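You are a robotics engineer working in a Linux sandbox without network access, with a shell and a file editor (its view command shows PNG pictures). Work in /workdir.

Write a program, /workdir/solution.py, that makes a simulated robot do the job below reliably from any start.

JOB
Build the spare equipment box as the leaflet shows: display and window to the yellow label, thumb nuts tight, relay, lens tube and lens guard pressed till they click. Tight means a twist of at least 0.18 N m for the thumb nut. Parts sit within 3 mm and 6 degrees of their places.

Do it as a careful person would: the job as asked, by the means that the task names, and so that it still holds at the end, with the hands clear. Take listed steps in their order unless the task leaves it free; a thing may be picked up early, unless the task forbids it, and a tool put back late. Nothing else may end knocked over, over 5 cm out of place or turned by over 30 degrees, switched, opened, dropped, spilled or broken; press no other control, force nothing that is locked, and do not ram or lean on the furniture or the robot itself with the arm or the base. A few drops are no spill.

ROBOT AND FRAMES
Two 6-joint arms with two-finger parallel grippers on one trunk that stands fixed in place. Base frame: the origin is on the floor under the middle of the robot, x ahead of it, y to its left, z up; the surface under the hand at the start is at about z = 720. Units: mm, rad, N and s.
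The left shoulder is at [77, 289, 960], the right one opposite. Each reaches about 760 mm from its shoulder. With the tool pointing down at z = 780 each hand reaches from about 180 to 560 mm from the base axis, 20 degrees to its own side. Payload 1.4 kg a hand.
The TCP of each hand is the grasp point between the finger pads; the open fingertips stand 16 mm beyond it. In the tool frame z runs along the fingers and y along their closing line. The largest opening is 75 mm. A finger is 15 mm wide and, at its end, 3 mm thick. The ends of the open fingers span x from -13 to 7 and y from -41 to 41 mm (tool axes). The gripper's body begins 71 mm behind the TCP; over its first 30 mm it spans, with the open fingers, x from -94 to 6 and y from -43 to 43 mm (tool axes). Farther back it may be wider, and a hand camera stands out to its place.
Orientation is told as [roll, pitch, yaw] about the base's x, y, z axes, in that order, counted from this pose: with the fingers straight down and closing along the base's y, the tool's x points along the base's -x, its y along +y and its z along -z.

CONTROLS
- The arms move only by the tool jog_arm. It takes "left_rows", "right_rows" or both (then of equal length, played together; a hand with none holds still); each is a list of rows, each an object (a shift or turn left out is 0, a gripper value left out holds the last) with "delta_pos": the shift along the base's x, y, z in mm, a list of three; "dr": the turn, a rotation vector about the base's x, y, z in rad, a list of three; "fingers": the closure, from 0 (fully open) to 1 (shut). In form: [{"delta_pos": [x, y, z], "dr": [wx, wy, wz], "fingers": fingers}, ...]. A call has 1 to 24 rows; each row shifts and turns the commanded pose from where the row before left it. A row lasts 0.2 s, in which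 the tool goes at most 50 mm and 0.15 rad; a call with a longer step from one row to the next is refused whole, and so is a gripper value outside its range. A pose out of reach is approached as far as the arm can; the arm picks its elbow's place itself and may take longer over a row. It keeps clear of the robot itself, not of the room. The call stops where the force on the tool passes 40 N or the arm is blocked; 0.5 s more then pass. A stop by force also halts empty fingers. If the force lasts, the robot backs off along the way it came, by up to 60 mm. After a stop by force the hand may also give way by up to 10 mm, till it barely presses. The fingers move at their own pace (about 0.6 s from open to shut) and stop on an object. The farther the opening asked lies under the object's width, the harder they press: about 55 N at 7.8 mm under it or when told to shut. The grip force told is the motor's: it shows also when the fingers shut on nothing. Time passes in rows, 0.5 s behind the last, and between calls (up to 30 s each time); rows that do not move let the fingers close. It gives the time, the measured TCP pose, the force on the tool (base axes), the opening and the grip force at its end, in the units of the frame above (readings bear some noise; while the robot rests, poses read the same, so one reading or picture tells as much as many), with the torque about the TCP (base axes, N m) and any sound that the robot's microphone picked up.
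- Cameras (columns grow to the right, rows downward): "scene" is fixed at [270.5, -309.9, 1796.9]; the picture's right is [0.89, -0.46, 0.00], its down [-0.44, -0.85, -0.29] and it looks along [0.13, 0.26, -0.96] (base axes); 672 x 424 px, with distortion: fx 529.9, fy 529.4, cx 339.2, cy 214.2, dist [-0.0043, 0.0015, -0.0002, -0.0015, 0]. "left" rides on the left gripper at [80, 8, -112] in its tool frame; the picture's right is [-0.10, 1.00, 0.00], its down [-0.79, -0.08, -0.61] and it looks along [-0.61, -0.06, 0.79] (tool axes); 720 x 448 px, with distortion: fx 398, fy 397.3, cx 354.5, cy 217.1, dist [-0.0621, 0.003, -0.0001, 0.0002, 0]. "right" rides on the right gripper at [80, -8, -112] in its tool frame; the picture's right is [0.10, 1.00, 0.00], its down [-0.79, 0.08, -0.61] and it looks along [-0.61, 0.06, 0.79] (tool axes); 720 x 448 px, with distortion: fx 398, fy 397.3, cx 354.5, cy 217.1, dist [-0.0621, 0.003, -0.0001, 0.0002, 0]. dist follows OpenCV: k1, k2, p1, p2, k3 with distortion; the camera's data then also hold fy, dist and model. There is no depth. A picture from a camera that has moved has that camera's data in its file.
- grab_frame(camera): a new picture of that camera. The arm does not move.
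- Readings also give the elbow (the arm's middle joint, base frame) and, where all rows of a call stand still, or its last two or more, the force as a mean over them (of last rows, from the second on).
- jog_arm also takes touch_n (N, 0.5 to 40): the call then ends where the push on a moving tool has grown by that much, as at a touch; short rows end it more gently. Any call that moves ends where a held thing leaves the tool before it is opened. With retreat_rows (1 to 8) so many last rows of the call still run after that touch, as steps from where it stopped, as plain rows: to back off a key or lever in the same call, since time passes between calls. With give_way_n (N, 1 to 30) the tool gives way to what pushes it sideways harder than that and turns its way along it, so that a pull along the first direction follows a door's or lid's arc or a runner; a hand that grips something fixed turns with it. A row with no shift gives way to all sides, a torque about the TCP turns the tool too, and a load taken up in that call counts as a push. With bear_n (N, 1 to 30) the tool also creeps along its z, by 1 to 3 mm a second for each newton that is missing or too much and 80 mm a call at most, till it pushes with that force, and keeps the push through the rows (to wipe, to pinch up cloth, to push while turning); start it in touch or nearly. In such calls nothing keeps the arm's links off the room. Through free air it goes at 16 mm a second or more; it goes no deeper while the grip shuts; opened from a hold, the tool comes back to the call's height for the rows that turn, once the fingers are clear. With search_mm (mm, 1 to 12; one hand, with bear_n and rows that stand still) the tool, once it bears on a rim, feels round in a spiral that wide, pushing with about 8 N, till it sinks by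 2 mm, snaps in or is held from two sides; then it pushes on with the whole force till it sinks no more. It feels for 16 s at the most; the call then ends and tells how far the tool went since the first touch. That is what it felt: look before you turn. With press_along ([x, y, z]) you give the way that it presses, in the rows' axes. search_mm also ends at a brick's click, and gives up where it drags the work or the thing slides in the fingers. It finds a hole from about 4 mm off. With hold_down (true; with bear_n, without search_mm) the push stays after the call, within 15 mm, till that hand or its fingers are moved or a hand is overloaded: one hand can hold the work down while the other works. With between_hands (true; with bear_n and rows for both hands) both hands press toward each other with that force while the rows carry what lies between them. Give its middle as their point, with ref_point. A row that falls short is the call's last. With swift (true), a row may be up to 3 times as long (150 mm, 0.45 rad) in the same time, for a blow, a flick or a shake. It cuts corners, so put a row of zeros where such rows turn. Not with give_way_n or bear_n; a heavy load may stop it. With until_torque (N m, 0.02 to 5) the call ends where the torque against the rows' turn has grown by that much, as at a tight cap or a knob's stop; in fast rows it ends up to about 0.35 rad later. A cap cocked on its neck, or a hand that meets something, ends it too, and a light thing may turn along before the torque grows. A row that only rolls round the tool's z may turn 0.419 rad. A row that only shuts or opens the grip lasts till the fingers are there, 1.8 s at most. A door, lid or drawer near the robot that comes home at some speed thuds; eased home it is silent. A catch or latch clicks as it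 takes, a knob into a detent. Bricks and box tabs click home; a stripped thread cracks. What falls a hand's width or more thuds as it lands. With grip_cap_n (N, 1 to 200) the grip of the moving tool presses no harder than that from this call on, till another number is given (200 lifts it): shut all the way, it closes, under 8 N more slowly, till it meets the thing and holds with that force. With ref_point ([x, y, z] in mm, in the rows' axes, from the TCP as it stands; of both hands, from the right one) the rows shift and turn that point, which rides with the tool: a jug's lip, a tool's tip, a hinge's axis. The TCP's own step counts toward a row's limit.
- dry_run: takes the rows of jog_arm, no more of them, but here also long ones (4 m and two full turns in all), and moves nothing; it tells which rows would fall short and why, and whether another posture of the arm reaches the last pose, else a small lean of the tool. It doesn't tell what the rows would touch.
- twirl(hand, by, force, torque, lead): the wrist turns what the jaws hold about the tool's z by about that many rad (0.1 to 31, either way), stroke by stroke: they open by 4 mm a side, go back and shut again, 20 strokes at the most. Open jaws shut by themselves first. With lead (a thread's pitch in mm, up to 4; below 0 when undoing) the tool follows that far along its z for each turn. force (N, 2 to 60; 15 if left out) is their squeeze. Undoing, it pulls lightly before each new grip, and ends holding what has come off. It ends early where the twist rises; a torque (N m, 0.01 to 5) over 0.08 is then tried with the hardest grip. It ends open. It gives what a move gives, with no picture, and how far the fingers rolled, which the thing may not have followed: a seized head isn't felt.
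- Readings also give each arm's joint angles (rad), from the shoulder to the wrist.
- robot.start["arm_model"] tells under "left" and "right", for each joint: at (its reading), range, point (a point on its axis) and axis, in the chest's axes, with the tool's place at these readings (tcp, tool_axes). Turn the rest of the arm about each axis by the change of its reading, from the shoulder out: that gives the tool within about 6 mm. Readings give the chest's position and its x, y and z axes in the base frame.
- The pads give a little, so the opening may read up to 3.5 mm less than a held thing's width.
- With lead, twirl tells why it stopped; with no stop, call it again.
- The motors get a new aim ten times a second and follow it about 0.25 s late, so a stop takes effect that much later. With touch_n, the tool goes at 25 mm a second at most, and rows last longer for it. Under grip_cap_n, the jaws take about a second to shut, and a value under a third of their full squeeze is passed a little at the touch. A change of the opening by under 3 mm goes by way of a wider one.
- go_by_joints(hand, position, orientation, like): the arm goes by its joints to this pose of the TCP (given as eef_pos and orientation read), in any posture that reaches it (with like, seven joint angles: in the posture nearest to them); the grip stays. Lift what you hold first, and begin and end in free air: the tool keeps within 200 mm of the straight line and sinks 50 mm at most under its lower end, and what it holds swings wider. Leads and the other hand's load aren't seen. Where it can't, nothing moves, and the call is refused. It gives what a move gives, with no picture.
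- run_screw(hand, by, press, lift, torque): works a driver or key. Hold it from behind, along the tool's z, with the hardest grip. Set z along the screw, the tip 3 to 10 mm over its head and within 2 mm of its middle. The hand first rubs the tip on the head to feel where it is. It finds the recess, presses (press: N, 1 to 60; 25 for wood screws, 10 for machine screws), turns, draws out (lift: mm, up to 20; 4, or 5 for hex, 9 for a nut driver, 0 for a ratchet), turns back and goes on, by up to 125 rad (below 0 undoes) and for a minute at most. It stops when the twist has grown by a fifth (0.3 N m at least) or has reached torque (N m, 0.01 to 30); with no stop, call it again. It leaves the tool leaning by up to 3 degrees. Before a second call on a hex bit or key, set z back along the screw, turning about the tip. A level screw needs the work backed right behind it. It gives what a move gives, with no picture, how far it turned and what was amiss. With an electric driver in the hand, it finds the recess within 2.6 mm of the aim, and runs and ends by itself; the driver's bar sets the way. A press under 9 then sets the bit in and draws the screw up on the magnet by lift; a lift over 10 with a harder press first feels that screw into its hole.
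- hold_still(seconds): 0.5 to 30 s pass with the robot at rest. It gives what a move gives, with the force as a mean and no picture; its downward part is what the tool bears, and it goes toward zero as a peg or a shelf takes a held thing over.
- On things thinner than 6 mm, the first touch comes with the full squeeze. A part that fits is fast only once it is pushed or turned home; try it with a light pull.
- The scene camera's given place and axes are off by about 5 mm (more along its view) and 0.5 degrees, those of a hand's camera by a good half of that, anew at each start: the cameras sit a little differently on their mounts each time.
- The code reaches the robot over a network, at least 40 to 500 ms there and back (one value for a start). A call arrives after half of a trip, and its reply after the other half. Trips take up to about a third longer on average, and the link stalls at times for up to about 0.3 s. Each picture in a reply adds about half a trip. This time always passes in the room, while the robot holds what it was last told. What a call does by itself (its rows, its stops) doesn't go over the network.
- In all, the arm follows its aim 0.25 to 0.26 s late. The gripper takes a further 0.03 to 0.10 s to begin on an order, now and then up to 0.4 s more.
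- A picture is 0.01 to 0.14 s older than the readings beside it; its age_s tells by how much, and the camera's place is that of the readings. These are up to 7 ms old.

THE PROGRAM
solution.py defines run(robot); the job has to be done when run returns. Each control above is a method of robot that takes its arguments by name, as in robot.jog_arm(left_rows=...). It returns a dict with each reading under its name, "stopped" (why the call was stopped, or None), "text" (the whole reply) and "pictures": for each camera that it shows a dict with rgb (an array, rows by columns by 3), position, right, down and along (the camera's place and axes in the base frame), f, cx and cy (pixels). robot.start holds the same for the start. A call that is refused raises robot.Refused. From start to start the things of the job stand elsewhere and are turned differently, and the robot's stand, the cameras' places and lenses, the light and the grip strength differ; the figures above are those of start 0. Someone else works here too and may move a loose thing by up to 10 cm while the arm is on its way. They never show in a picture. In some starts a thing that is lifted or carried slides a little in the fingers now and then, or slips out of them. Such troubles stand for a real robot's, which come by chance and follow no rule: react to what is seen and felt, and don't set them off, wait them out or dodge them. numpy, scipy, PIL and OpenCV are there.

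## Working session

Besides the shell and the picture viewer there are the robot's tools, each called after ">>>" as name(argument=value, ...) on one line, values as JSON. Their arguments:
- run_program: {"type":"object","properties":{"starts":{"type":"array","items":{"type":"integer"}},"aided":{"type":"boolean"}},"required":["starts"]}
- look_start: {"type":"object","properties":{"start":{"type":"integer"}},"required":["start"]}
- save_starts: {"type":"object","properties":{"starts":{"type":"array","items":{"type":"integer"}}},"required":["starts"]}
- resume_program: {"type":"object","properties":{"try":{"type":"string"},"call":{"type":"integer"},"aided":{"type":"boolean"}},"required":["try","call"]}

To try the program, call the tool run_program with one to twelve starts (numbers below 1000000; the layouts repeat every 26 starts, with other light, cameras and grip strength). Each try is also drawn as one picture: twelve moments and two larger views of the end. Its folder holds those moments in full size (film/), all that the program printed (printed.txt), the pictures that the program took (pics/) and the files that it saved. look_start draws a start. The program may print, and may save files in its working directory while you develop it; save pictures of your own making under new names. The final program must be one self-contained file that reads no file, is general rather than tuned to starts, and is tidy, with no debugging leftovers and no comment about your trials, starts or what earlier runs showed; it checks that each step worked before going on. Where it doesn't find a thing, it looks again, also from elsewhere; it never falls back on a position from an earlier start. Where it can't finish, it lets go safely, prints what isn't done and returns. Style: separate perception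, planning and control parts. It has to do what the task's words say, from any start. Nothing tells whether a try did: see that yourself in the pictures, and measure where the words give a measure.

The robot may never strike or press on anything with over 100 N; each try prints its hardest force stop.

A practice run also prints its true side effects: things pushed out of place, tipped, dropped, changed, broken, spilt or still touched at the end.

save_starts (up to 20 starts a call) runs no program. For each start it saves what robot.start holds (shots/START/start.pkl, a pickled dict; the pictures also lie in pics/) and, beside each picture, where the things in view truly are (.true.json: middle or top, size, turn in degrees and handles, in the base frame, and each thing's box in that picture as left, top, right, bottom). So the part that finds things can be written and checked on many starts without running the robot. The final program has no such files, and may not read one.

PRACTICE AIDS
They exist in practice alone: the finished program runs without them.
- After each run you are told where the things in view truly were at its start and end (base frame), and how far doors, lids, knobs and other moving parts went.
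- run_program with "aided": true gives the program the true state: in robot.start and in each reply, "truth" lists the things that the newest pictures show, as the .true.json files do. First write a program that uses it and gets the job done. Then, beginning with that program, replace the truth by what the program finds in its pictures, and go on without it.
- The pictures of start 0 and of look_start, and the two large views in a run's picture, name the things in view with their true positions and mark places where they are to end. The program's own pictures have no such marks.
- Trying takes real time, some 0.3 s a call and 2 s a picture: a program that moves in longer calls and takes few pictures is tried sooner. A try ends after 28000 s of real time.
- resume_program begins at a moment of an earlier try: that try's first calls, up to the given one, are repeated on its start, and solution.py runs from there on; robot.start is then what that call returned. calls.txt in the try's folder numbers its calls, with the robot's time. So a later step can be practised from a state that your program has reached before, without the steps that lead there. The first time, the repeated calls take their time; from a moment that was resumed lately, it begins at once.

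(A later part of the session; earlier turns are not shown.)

>>> run_program(starts=[26,27,28,29,30,31,32,33,34,35,36,37], aided=true)

```text
start 26: the program ran to its end; ended at 108 s after 57 calls; force stops 0; side effects: none; picture: runs/010_start26/film.png
truly, at the start (base frame, mm): stud bracket middle [516.0, -27.0, 771.0], turned -75.0 degrees; damper middle [579.0, 290.0, 727.0], turned -71.0 degrees; spacer sleeve middle [633.0, -17.0, 743.0], turned -149.0 degrees; damper middle [448.0, 194.0, 727.0], turned 136.0 degrees; spacer sleeve middle [355.0, 119.0, 743.0], turned 65.0 degrees; damper middle [682.0, 62.0, 727.0], turned 154.0 degrees; spacer sleeve middle [408.0, -55.0, 743.0], turned 110.0 degrees; damper middle [622.0, 44.0, 727.0], turned -6.0 degrees; spacer sleeve middle [377.0, 79.0, 743.0], turned -165.0 degrees; carrier plate middle [648.0, 182.0, 727.0], turned -84.0 degrees; spare gauge middle [345.0, -188.0, 741.0], turned -112.0 degrees; backup cell middle [341.0, -322.0, 737.0], turned 29.0 degrees; drier cartridge middle [339.0, 18.0, 737.0], turned -12.0 degrees; hood middle [632.0, -400.0, 755.0], turned 7.0 degrees; thumb nut middle [648.0, -169.0, 727.0], turned 39.0 degrees; thumb nut middle [504.0, -313.0, 727.0], turned 85.0 degrees
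truly, at the end (base frame, mm): stud bracket middle [516.0, -27.0, 771.0], turned -75.0 degrees; damper middle [448.0, 194.0, 727.0], turned 136.0 degrees; spacer sleeve middle [355.0, 119.0, 743.0], turned 65.0 degrees; spacer sleeve middle [408.0, -55.0, 743.0], turned 110.0 degrees; spacer sleeve middle [377.0, 79.0, 743.0], turned -165.0 degrees; spare gauge middle [345.0, -188.0, 741.0], turned -112.0 degrees; backup cell middle [341.0, -322.0, 737.0], turned 29.0 degrees; drier cartridge middle [339.0, 18.0, 737.0], turned -12.0 degrees; hood middle [632.0, -400.0, 755.0], turned 7.0 degrees; thumb nut middle [648.0, -169.0, 727.0], turned 39.0 degrees; thumb nut middle [504.0, -313.0, 727.0], turned 85.0 degrees; thumb nut middle [403.0, -292.0, 727.0], turned 135.0 degrees; thumb nut middle [512.0, -228.0, 727.0], turned -48.0 degrees; lens tube middle [477.0, 263.0, 732.0], turned 58.0 degrees; relay middle [434.0, -373.0, 735.0], turned 106.0 degrees; lens guard middle [595.0, -286.0, 727.0], turned -85.0 degrees

start 27: the program ran to its end; ended at 103 s after 57 calls; force stops 0; side effects: none; picture: runs/010_start27/film.png
truly, at the start (base frame, mm): stud bracket middle [500.0, 33.0, 771.0], turned -89.0 degrees; damper middle [416.0, 314.0, 727.0], turned -153.0 degrees; spacer sleeve middle [436.0, 276.0, 743.0], turned -44.0 degrees; damper middle [297.0, 52.0, 727.0], turned -64.0 degrees; spacer sleeve middle [664.0, -60.0, 743.0], turned 171.0 degrees; damper middle [534.0, 275.0, 727.0], turned 130.0 degrees; spacer sleeve middle [624.0, 83.0, 743.0], turned 56.0 degrees; damper middle [412.0, -26.0, 727.0], turned -131.0 degrees; spacer sleeve middle [695.0, 57.0, 743.0], turned 160.0 degrees; carrier plate middle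 [631.0, 214.0, 727.0], turned -84.0 degrees; spare gauge middle [504.0, -232.0, 741.0], turned -71.0 degrees; backup cell middle [461.0, -120.0, 737.0], turned 114.0 degrees; drier cartridge middle [441.0, 205.0, 737.0], turned 97.0 degrees; hood middle [613.0, -198.0, 755.0], turned -92.0 degrees; thumb nut middle [451.0, -353.0, 727.0], turned -116.0 degrees; thumb nut middle [590.0, -354.0, 727.0], turned 180.0 degrees
truly, at the end (base frame, mm): stud bracket middle [500.0, 33.0, 771.0], turned -89.0 degrees; damper middle [416.0, 314.0, 727.0], turned -153.0 degrees; spacer sleeve middle [436.0, 276.0, 743.0], turned -44.0 degrees; damper middle [297.0, 52.0, 727.0], turned -64.0 degrees; spacer sleeve middle [664.0, -60.0, 743.0], turned 171.0 degrees; damper middle [534.0, 275.0, 727.0], turned 130.0 degrees; spacer sleeve middle [624.0, 83.0, 743.0], turned 56.0 degrees; damper middle [412.0, -26.0, 727.0], turned -131.0 degrees; spacer sleeve middle [695.0, 57.0, 743.0], turned 160.0 degrees; carrier plate middle [631.0, 214.0, 727.0], turned -84.0 degrees; spare gauge middle [504.0, -232.0, 741.0], turned -71.0 degrees; backup cell middle [461.0, -120.0, 737.0], turned 114.0 degrees; drier cartridge middle [441.0, 205.0, 737.0], turned 97.0 degrees; hood middle [613.0, -198.0, 755.0], turned -92.0 degrees; thumb nut middle [451.0, -353.0, 727.0], turned -116.0 degrees; thumb nut middle [590.0, -354.0, 727.0], turned 180.0 degrees

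start 28: the program ran to its end; ended at 115 s after 57 calls; force stops 0; side effects: none; picture: runs/010_start28/film.png
truly, at the start (base frame, mm): stud bracket middle [597.0, -18.0, 771.0], turned -145.0 degrees; damper middle [323.0, 281.0, 727.0], turned 72.0 degrees; spacer sleeve middle [446.0, 238.0, 743.0], turned -166.0 degrees; damper middle [332.0, 14.0, 727.0], turned 136.0 degrees; spacer sleeve middle [483.0, 117.0, 743.0], turned -41.0 degrees; damper middle [372.0, 285.0, 727.0], turned 72.0 degrees; spacer sleeve middle [452.0, 4.0, 743.0], turned -157.0 degrees; damper middle [326.0, -100.0, 727.0], turned 75.0 degrees; spacer sleeve middle [646.0, 136.0, 743.0], turned 175.0 degrees; carrier plate middle [596.0, 250.0, 727.0], turned -94.0 degrees; spare gauge middle [596.0, -362.0, 741.0], turned -98.0 degrees; backup cell middle [537.0, 113.0, 737.0], turned 34.0 degrees; drier cartridge middle [404.0, 46.0, 737.0], turned 73.0 degrees; hood middle [572.0, -215.0, 755.0], turned -174.0 degrees; thumb nut middle [410.0, -9.0, 727.0], turned 175.0 degrees; thumb nut middle [435.0, -159.0, 727.0], turned -21.0 degrees
truly, at the end (base frame, mm): stud bracket middle [597.0, -18.0, 771.0], turned -145.0 degrees; damper middle [332.0, 14.0, 727.0], turned 136.0 degrees; spacer sleeve middle [483.0, 117.0, 743.0], turned -41.0 degrees; spacer sleeve middle [452.0, 4.0, 743.0], turned -157.0 degrees; damper middle [326.0, -100.0, 727.0], turned 75.0 degrees; spacer sleeve middle [646.0, 136.0, 743.0], turned 175.0 degrees; carrier plate middle [596.0, 250.0, 727.0], turned -94.0 degrees; spare gauge middle [596.0, -362.0, 741.0], turned -98.0 degrees; backup cell middle [537.0, 113.0, 737.0], turned 34.0 degrees; hood middle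 [572.0, -215.0, 755.0], turned -174.0 degrees; thumb nut middle [410.0, -9.0, 727.0], turned 175.0 degrees; thumb nut middle [435.0, -159.0, 727.0], turned -21.0 degrees; thumb nut middle [431.0, -108.0, 727.0], turned 25.0 degrees; thumb nut middle [523.0, -412.0, 727.0], turned 16.0 degrees; relay middle [282.0, -181.0, 735.0], turned -168.0 degrees; steel roller middle [528.0, 475.0, 740.0], turned 180.0 degrees

start 29: the program ran to its end; ended at 103 s after 57 calls; force stops 0; side effects: none; picture: runs/010_start29/film.png
truly, at the start (base frame, mm): stud bracket middle [616.0, -40.0, 771.0], turned 175.0 degrees; damper middle [421.0, 238.0, 727.0], turned -160.0 degrees; spacer sleeve middle [470.0, 228.0, 743.0], turned -67.0 degrees; damper middle [467.0, 345.0, 727.0], turned -25.0 degrees; spacer sleeve middle [644.0, 46.0, 743.0], turned 24.0 degrees; damper middle [474.0, 73.0, 727.0], turned 108.0 degrees; spacer sleeve middle [632.0, 128.0, 743.0], turned 47.0 degrees; damper middle [522.0, 102.0, 727.0], turned -115.0 degrees; spacer sleeve middle [358.0, 146.0, 743.0], turned 145.0 degrees; carrier plate middle [694.0, 234.0, 727.0], turned -96.0 degrees; spare gauge middle [551.0, -169.0, 741.0], turned -16.0 degrees; backup cell middle [337.0, 44.0, 737.0], turned -61.0 degrees; drier cartridge middle [581.0, 49.0, 737.0], turned 37.0 degrees; hood middle [668.0, -211.0, 755.0], turned -93.0 degrees; thumb nut middle [309.0, -236.0, 727.0], turned -17.0 degrees; thumb nut middle [462.0, -336.0, 727.0], turned -100.0 degrees
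truly, at the end (base frame, mm): stud bracket middle [616.0, -40.0, 771.0], turned 175.0 degrees; damper middle [421.0, 238.0, 727.0], turned -160.0 degrees; spacer sleeve middle [470.0, 228.0, 743.0], turned -67.0 degrees; damper middle [467.0, 345.0, 727.0], turned -25.0 degrees; spacer sleeve middle [644.0, 46.0, 743.0], turned 24.0 degrees; damper middle [474.0, 73.0, 727.0], turned 108.0 degrees; spacer sleeve middle [632.0, 128.0, 743.0], turned 47.0 degrees; damper middle [522.0, 102.0, 727.0], turned -115.0 degrees; spacer sleeve middle [358.0, 146.0, 743.0], turned 145.0 degrees; carrier plate middle [694.0, 234.0, 727.0], turned -96.0 degrees; spare gauge middle [551.0, -169.0, 741.0], turned -16.0 degrees; backup cell middle [337.0, 44.0, 737.0], turned -61.0 degrees; drier cartridge middle [581.0, 49.0, 737.0], turned 37.0 degrees; hood middle [668.0, -211.0, 755.0], turned -93.0 degrees; thumb nut middle [309.0, -236.0, 727.0], turned -17.0 degrees; thumb nut middle [462.0, -336.0, 727.0], turned -100.0 degrees

start 30: the program ran to its end; ended at 101 s after 57 calls; force stops 0; side effects: none; picture: runs/010_start30/film.png
truly, at the start (base frame, mm): stud bracket middle [531.0, -149.0, 771.0], turned -92.0 degrees; damper middle [646.0, -10.0, 727.0], turned 17.0 degrees; spacer sleeve middle [650.0, -164.0, 743.0], turned -145.0 degrees; damper middle [440.0, 48.0, 727.0], turned 148.0 degrees; spacer sleeve middle [663.0, 34.0, 743.0], turned 29.0 degrees; damper middle [361.0, 76.0, 727.0], turned 128.0 degrees; spacer sleeve middle [337.0, 218.0, 743.0], turned -11.0 degrees; damper middle [421.0, 93.0, 727.0], turned 133.0 degrees; spacer sleeve middle [448.0, -184.0, 743.0], turned 86.0 degrees; carrier plate middle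 [636.0, 142.0, 727.0], turned 104.0 degrees; spare gauge middle [508.0, -350.0, 741.0], turned -33.0 degrees; backup cell middle [278.0, 165.0, 737.0], turned 38.0 degrees; drier cartridge middle [246.0, 2.0, 737.0], turned -34.0 degrees; hood middle [671.0, -481.0, 755.0], turned 133.0 degrees; thumb nut middle [403.0, -204.0, 727.0], turned -178.0 degrees; thumb nut middle [395.0, -349.0, 727.0], turned -69.0 degrees
truly, at the end (base frame, mm): stud bracket middle [531.0, -149.0, 771.0], turned -92.0 degrees; damper middle [646.0, -10.0, 727.0], turned 17.0 degrees; spacer sleeve middle [650.0, -164.0, 743.0], turned -145.0 degrees; damper middle [440.0, 48.0, 727.0], turned 148.0 degrees; spacer sleeve middle [663.0, 34.0, 743.0], turned 29.0 degrees; damper middle [361.0, 76.0, 727.0], turned 128.0 degrees; spacer sleeve middle [337.0, 218.0, 743.0], turned -11.0 degrees; damper middle [421.0, 93.0, 727.0], turned 133.0 degrees; spacer sleeve middle [448.0, -184.0, 743.0], turned 86.0 degrees; carrier plate middle [636.0, 142.0, 727.0], turned 104.0 degrees; spare gauge middle [508.0, -350.0, 741.0], turned -33.0 degrees; backup cell middle [278.0, 165.0, 737.0], turned 38.0 degrees; drier cartridge middle [246.0, 2.0, 737.0], turned -34.0 degrees; hood middle [671.0, -481.0, 755.0], turned 133.0 degrees; thumb nut middle [403.0, -204.0, 727.0], turned -178.0 degrees; thumb nut middle [395.0, -349.0, 727.0], turned -69.0 degrees

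start 31: the program ran to its end; ended at 115 s after 57 calls; force stops 0; side effects: none; picture: runs/010_start31/film.png
truly, at the start (base frame, mm): stud bracket middle [512.0, -97.0, 771.0], turned -93.0 degrees; damper middle [432.0, 177.0, 727.0], turned -92.0 degrees; spacer sleeve middle [664.0, -55.0, 743.0], turned 110.0 degrees; damper middle [309.0, -95.0, 727.0], turned 40.0 degrees; spacer sleeve middle [420.0, 26.0, 743.0], turned -177.0 degrees; damper middle [283.0, 93.0, 727.0], turned 80.0 degrees; spacer sleeve middle [365.0, -47.0, 743.0], turned -48.0 degrees; damper middle [330.0, -162.0, 727.0], turned -155.0 degrees; spacer sleeve middle [396.0, -90.0, 743.0], turned 132.0 degrees; carrier plate middle [629.0, 122.0, 727.0], turned -52.0 degrees; spare gauge middle [602.0, -457.0, 741.0], turned -147.0 degrees; backup cell middle [642.0, -101.0, 737.0], turned -114.0 degrees; drier cartridge middle [311.0, 41.0, 737.0], turned 149.0 degrees; hood middle [614.0, -302.0, 755.0], turned -102.0 degrees; thumb nut middle [458.0, -531.0, 727.0], turned -87.0 degrees; thumb nut middle [356.0, -245.0, 727.0], turned -137.0 degrees
truly, at the end (base frame, mm): stud bracket middle [512.0, -97.0, 771.0], turned -93.0 degrees; damper middle [432.0, 177.0, 727.0], turned -92.0 degrees; spacer sleeve middle [664.0, -55.0, 743.0], turned 110.0 degrees; damper middle [309.0, -95.0, 727.0], turned 40.0 degrees; spacer sleeve middle [420.0, 26.0, 743.0], turned -177.0 degrees; spacer sleeve middle [365.0, -47.0, 743.0], turned -48.0 degrees; damper middle [330.0, -162.0, 727.0], turned -155.0 degrees; spacer sleeve middle [396.0, -90.0, 743.0], turned 132.0 degrees; carrier plate middle [629.0, 122.0, 727.0], turned -52.0 degrees; spare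 gauge middle [602.0, -457.0, 741.0], turned -147.0 degrees; backup cell middle [642.0, -101.0, 737.0], turned -114.0 degrees; drier cartridge middle [311.0, 41.0, 737.0], turned 149.0 degrees; hood middle [614.0, -302.0, 755.0], turned -102.0 degrees; thumb nut middle [458.0, -531.0, 727.0], turned -87.0 degrees; thumb nut middle [356.0, -245.0, 727.0], turned -137.0 degrees; thumb nut middle [408.0, -198.0, 727.0], turned 167.0 degrees

start 32: the program ran to its end; ended at 96 s after 57 calls; force stops 0; side effects: none; picture: runs/010_start32/film.png
truly, at the start (base frame, mm): stud bracket middle [561.0, -114.0, 771.0], turned -21.0 degrees; damper middle [636.0, 228.0, 727.0], turned -133.0 degrees; spacer sleeve middle [372.0, 133.0, 743.0], turned -15.0 degrees; damper middle [628.0, -1.0, 727.0], turned -152.0 degrees; spacer sleeve middle [255.0, 224.0, 743.0], turned 92.0 degrees; damper middle [345.0, -159.0, 727.0], turned 74.0 degrees; spacer sleeve middle [360.0, 211.0, 743.0], turned 68.0 degrees; damper middle [352.0, -45.0, 727.0], turned 171.0 degrees; spacer sleeve middle [418.0, -87.0, 743.0], turned 69.0 degrees; carrier plate middle [601.0, 122.0, 727.0], turned -94.0 degrees; spare gauge middle [531.0, -522.0, 741.0], turned 141.0 degrees; backup cell middle [473.0, 121.0, 737.0], turned 10.0 degrees; drier cartridge middle [525.0, 11.0, 737.0], turned -99.0 degrees; hood middle [610.0, -325.0, 755.0], turned -90.0 degrees; thumb nut middle [486.0, -410.0, 727.0], turned 11.0 degrees; thumb nut middle [355.0, -230.0, 727.0], turned 34.0 degrees
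truly, at the end (base frame, mm): stud bracket middle [561.0, -114.0, 771.0], turned -21.0 degrees; damper middle [636.0, 228.0, 727.0], turned -133.0 degrees; spacer sleeve middle [372.0, 133.0, 743.0], turned -15.0 degrees; damper middle [628.0, -1.0, 727.0], turned -152.0 degrees; spacer sleeve middle [255.0, 224.0, 743.0], turned 92.0 degrees; damper middle [345.0, -159.0, 727.0], turned 74.0 degrees; spacer sleeve middle [360.0, 211.0, 743.0], turned 68.0 degrees; damper middle [352.0, -45.0, 727.0], turned 171.0 degrees; spacer sleeve middle [418.0, -87.0, 743.0], turned 69.0 degrees; carrier plate middle [601.0, 122.0, 727.0], turned -94.0 degrees; spare gauge middle [531.0, -522.0, 741.0], turned 141.0 degrees; backup cell middle [473.0, 121.0, 737.0], turned 10.0 degrees; drier cartridge middle [525.0, 11.0, 737.0], turned -99.0 degrees; hood middle [610.0, -325.0, 755.0], turned -90.0 degrees; thumb nut middle [486.0, -410.0, 727.0], turned 11.0 degrees; thumb nut middle [355.0, -230.0, 727.0], turned 34.0 degrees

start 33: the program ran to its end; ended at 94 s after 57 calls; force stops 0; side effects: none; picture: runs/010_start33/film.png
truly, at the start (base frame, mm): stud bracket middle [632.0, -81.0, 771.0], turned -89.0 degrees; damper middle [572.0, 233.0, 727.0], turned 85.0 degrees; spacer sleeve middle [383.0, -29.0, 743.0], turned 67.0 degrees; damper middle [509.0, 109.0, 727.0], turned -170.0 degrees; spacer sleeve middle [519.0, 290.0, 743.0], turned -80.0 degrees; damper middle [383.0, 137.0, 727.0], turned -121.0 degrees; spacer sleeve middle [482.0, -64.0, 743.0], turned 105.0 degrees; damper middle [658.0, 71.0, 727.0], turned 103.0 degrees; spacer sleeve middle [397.0, 63.0, 743.0], turned 105.0 degrees; carrier plate middle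 [718.0, 197.0, 727.0], turned 171.0 degrees; spare gauge middle [575.0, -299.0, 741.0], turned -143.0 degrees; backup cell middle [530.0, -143.0, 737.0], turned -157.0 degrees; drier cartridge middle [720.0, -114.0, 737.0], turned -73.0 degrees; hood middle [724.0, -440.0, 755.0], turned -51.0 degrees; thumb nut middle [443.0, -188.0, 727.0], turned 31.0 degrees; thumb nut middle [484.0, -239.0, 727.0], turned 118.0 degrees
truly, at the end (base frame, mm): stud bracket middle [632.0, -81.0, 771.0], turned -89.0 degrees; damper middle [572.0, 233.0, 727.0], turned 85.0 degrees; spacer sleeve middle [383.0, -29.0, 743.0], turned 67.0 degrees; damper middle [509.0, 109.0, 727.0], turned -170.0 degrees; spacer sleeve middle [519.0, 290.0, 743.0], turned -80.0 degrees; damper middle [383.0, 137.0, 727.0], turned -121.0 degrees; spacer sleeve middle [482.0, -64.0, 743.0], turned 105.0 degrees; damper middle [658.0, 71.0, 727.0], turned 103.0 degrees; spacer sleeve middle [397.0, 63.0, 743.0], turned 105.0 degrees; carrier plate middle [718.0, 197.0, 727.0], turned 171.0 degrees; spare gauge middle [575.0, -299.0, 741.0], turned -143.0 degrees; backup cell middle [530.0, -143.0, 737.0], turned -157.0 degrees; drier cartridge middle [720.0, -114.0, 737.0], turned -73.0 degrees; hood middle [724.0, -440.0, 755.0], turned -51.0 degrees; thumb nut middle [443.0, -188.0, 727.0], turned 31.0 degrees; thumb nut middle [484.0, -239.0, 727.0], turned 118.0 degrees

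start 34: the program ran to its end; ended at 97 s after 57 calls; force stops 0; side effects: none; picture: runs/010_start34/film.png
truly, at the start (base frame, mm): stud bracket middle [530.0, -42.0, 771.0], turned -90.0 degrees; damper middle [619.0, 88.0, 727.0], turned 91.0 degrees; spacer sleeve middle [395.0, 16.0, 743.0], turned 44.0 degrees; damper middle [392.0, -69.0, 727.0], turned -102.0 degrees; spacer sleeve middle [400.0, 270.0, 743.0], turned -139.0 degrees; damper middle [626.0, -51.0, 727.0], turned 18.0 degrees; spacer sleeve middle [468.0, 144.0, 743.0], turned 178.0 degrees; damper middle [455.0, -182.0, 727.0], turned 33.0 degrees; spacer sleeve middle [449.0, 46.0, 743.0], turned -103.0 degrees; carrier plate middle [603.0, 202.0, 727.0], turned -22.0 degrees; spare gauge middle [272.0, -303.0, 741.0], turned -82.0 degrees; backup cell middle [496.0, -167.0, 737.0], turned -57.0 degrees; drier cartridge middle [390.0, 228.0, 737.0], turned -18.0 degrees; hood middle [664.0, -298.0, 755.0], turned 7.0 degrees; thumb nut middle [674.0, -159.0, 727.0], turned 109.0 degrees; thumb nut middle [301.0, -380.0, 727.0], turned 97.0 degrees
truly, at the end (base frame, mm): stud bracket middle [530.0, -42.0, 771.0], turned -90.0 degrees; spacer sleeve middle [395.0, 16.0, 743.0], turned 44.0 degrees; damper middle [392.0, -69.0, 727.0], turned -102.0 degrees; spacer sleeve middle [400.0, 270.0, 743.0], turned -139.0 degrees; spacer sleeve middle [468.0, 144.0, 743.0], turned 178.0 degrees; damper middle [455.0, -182.0, 727.0], turned 33.0 degrees; spacer sleeve middle [449.0, 46.0, 743.0], turned -103.0 degrees; carrier plate middle [603.0, 202.0, 727.0], turned -22.0 degrees; spare gauge middle [272.0, -303.0, 741.0], turned -82.0 degrees; backup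 cell middle [496.0, -167.0, 737.0], turned -57.0 degrees; drier cartridge middle [390.0, 228.0, 737.0], turned -18.0 degrees; hood middle [664.0, -298.0, 755.0], turned 7.0 degrees; thumb nut middle [674.0, -159.0, 727.0], turned 109.0 degrees; thumb nut middle [301.0, -380.0, 727.0], turned 97.0 degrees; thumb nut middle [465.0, -474.0, 727.0], turned -30.0 degrees; thumb nut middle [405.0, -137.0, 727.0], turned 18.0 degrees

start 35: the program ran to its end; ended at 113 s after 57 calls; force stops 0; side effects: none; picture: runs/010_start35/film.png
truly, at the start (base frame, mm): stud bracket middle [562.0, -135.0, 771.0], turned -88.0 degrees; damper middle [471.0, -77.0, 727.0], turned 51.0 degrees; spacer sleeve middle [789.0, 160.0, 743.0], turned 22.0 degrees; damper middle [523.0, 58.0, 727.0], turned 17.0 degrees; spacer sleeve middle [322.0, 46.0, 743.0], turned -54.0 degrees; damper middle [411.0, -68.0, 727.0], turned 21.0 degrees; spacer sleeve middle [447.0, 121.0, 743.0], turned -13.0 degrees; damper middle [478.0, -15.0, 727.0], turned -98.0 degrees; spacer sleeve middle [502.0, 96.0, 743.0], turned -60.0 degrees; carrier plate middle [678.0, 71.0, 727.0], turned -58.0 degrees; spare gauge middle [604.0, -312.0, 741.0], turned 105.0 degrees; backup cell middle [689.0, -54.0, 737.0], turned 45.0 degrees; drier cartridge middle [368.0, 116.0, 737.0], turned -121.0 degrees; hood middle [377.0, -197.0, 755.0], turned 103.0 degrees; thumb nut middle [666.0, -159.0, 727.0], turned -120.0 degrees; thumb nut middle [421.0, -502.0, 727.0], turned 58.0 degrees
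truly, at the end (base frame, mm): stud bracket middle [562.0, -135.0, 771.0], turned -88.0 degrees; damper middle [471.0, -77.0, 727.0], turned 51.0 degrees; spacer sleeve middle [789.0, 160.0, 743.0], turned 22.0 degrees; damper middle [523.0, 58.0, 727.0], turned 17.0 degrees; damper middle [411.0, -68.0, 727.0], turned 21.0 degrees; spacer sleeve middle [447.0, 121.0, 743.0], turned -13.0 degrees; damper middle [478.0, -15.0, 727.0], turned -98.0 degrees; spacer sleeve middle [502.0, 96.0, 743.0], turned -60.0 degrees; carrier plate middle [678.0, 71.0, 727.0], turned -58.0 degrees; spare gauge middle [604.0, -312.0, 741.0], turned 105.0 degrees; backup cell middle [689.0, -54.0, 737.0], turned 45.0 degrees; hood middle [377.0, -197.0, 755.0], turned 103.0 degrees; thumb nut middle [666.0, -159.0, 727.0], turned -120.0 degrees; thumb nut middle [421.0, -502.0, 727.0], turned 58.0 degrees; thumb nut middle [479.0, -532.0, 727.0], turned 139.0 degrees; thumb nut middle [455.0, -349.0, 727.0], turned 16.0 degrees

start 36: the program ran to its end; ended at 115 s after 57 calls; force stops 0; side effects: none; picture: runs/010_start36/film.png
truly, at the start (base frame, mm): stud bracket middle [528.0, -1.0, 771.0], turned -88.0 degrees; damper middle [361.0, 55.0, 727.0], turned 146.0 degrees; spacer sleeve middle [425.0, 31.0, 743.0], turned -162.0 degrees; damper middle [631.0, -49.0, 727.0], turned 12.0 degrees; spacer sleeve middle [439.0, 203.0, 743.0], turned 78.0 degrees; damper middle [633.0, 32.0, 727.0], turned 11.0 degrees; spacer sleeve middle [711.0, 291.0, 743.0], turned -155.0 degrees; damper middle [379.0, 218.0, 727.0], turned 91.0 degrees; spacer sleeve middle [508.0, 367.0, 743.0], turned 54.0 degrees; carrier plate middle [614.0, 224.0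, 727.0], turned -96.0 degrees; spare gauge middle [329.0, -80.0, 741.0], turned 79.0 degrees; backup cell middle [426.0, -17.0, 737.0], turned 128.0 degrees; drier cartridge middle [300.0, -305.0, 737.0], turned -119.0 degrees; hood middle [561.0, -230.0, 755.0], turned 10.0 degrees; thumb nut middle [685.0, 63.0, 727.0], turned -99.0 degrees; thumb nut middle [440.0, -119.0, 727.0], turned 20.0 degrees
truly, at the end (base frame, mm): stud bracket middle [528.0, -1.0, 771.0], turned -88.0 degrees; damper middle [361.0, 55.0, 727.0], turned 146.0 degrees; spacer sleeve middle [425.0, 31.0, 743.0], turned -162.0 degrees; damper middle [631.0, -49.0, 727.0], turned 12.0 degrees; spacer sleeve middle [439.0, 203.0, 743.0], turned 78.0 degrees; damper middle [633.0, 32.0, 727.0], turned 11.0 degrees; spacer sleeve middle [711.0, 291.0, 743.0], turned -155.0 degrees; damper middle [379.0, 218.0, 727.0], turned 91.0 degrees; spacer sleeve middle [508.0, 367.0, 743.0], turned 54.0 degrees; carrier plate middle [614.0, 224.0, 727.0], turned -96.0 degrees; spare gauge middle [329.0, -80.0, 741.0], turned 79.0 degrees; backup cell middle [426.0, -17.0, 737.0], turned 128.0 degrees; drier cartridge middle [300.0, -305.0, 737.0], turned -119.0 degrees; hood middle [561.0, -230.0, 755.0], turned 10.0 degrees; thumb nut middle [685.0, 63.0, 727.0], turned -99.0 degrees; thumb nut middle [440.0, -119.0, 727.0], turned 20.0 degrees

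start 37: the program ran to its end; ended at 126 s after 57 calls; force stops 0; side effects: none; picture: runs/010_start37/film.png
truly, at the start (base frame, mm): stud bracket middle [501.0, 19.0, 771.0], turned -90.0 degrees; damper middle [348.0, 318.0, 727.0], turned 81.0 degrees; spacer sleeve middle [665.0, 52.0, 743.0], turned 47.0 degrees; damper middle [298.0, 244.0, 727.0], turned 86.0 degrees; spacer sleeve middle [733.0, 304.0, 743.0], turned 157.0 degrees; damper middle [318.0, 29.0, 727.0], turned -139.0 degrees; spacer sleeve middle [273.0, 100.0, 743.0], turned 168.0 degrees; damper middle [586.0, 20.0, 727.0], turned -107.0 degrees; spacer sleeve middle [597.0, 297.0, 743.0], turned 96.0 degrees; carrier plate middle [594.0, 216.0, 727.0], turned -4.0 degrees; spare gauge middle [662.0, -340.0, 741.0], turned 127.0 degrees; backup cell middle [457.0, 197.0, 737.0], turned -142.0 degrees; drier cartridge middle [367.0, -95.0, 737.0], turned -41.0 degrees; hood middle [614.0, -183.0, 755.0], turned -81.0 degrees; thumb nut middle [592.0, -52.0, 727.0], turned 18.0 degrees; thumb nut middle [407.0, 32.0, 727.0], turned 79.0 degrees
truly, at the end (base frame, mm): stud bracket middle [501.0, 19.0, 771.0], turned -90.0 degrees; damper middle [348.0, 318.0, 727.0], turned 81.0 degrees; spacer sleeve middle [665.0, 52.0, 743.0], turned 47.0 degrees; damper middle [298.0, 244.0, 727.0], turned 86.0 degrees; spacer sleeve middle [733.0, 304.0, 743.0], turned 157.0 degrees; damper middle [318.0, 29.0, 727.0], turned -139.0 degrees; spacer sleeve middle [273.0, 100.0, 743.0], turned 168.0 degrees; damper middle [586.0, 20.0, 727.0], turned -107.0 degrees; spacer sleeve middle [597.0, 297.0, 743.0], turned 96.0 degrees; carrier plate middle [594.0,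 216.0, 727.0], turned -4.0 degrees; spare gauge middle [662.0, -340.0, 741.0], turned 127.0 degrees; backup cell middle [457.0, 197.0, 737.0], turned -142.0 degrees; drier cartridge middle [367.0, -95.0, 737.0], turned -41.0 degrees; hood middle [614.0, -183.0, 755.0], turned -81.0 degrees; thumb nut middle [592.0, -52.0, 727.0], turned 18.0 degrees; thumb nut middle [407.0, 32.0, 727.0], turned 79.0 degrees
```

```bash
ls /workdir/runs
```

```text
002_start1
004_start0
005_start0
006_start0
007_start0
007_start13
007_start19
007_start7
008_start13
009_start13
009_start39
010_start26
010_start27
010_start28
010_start29
010_start30
010_start31
010_start32
010_start33
010_start34
010_start35
010_start36
010_start37
```

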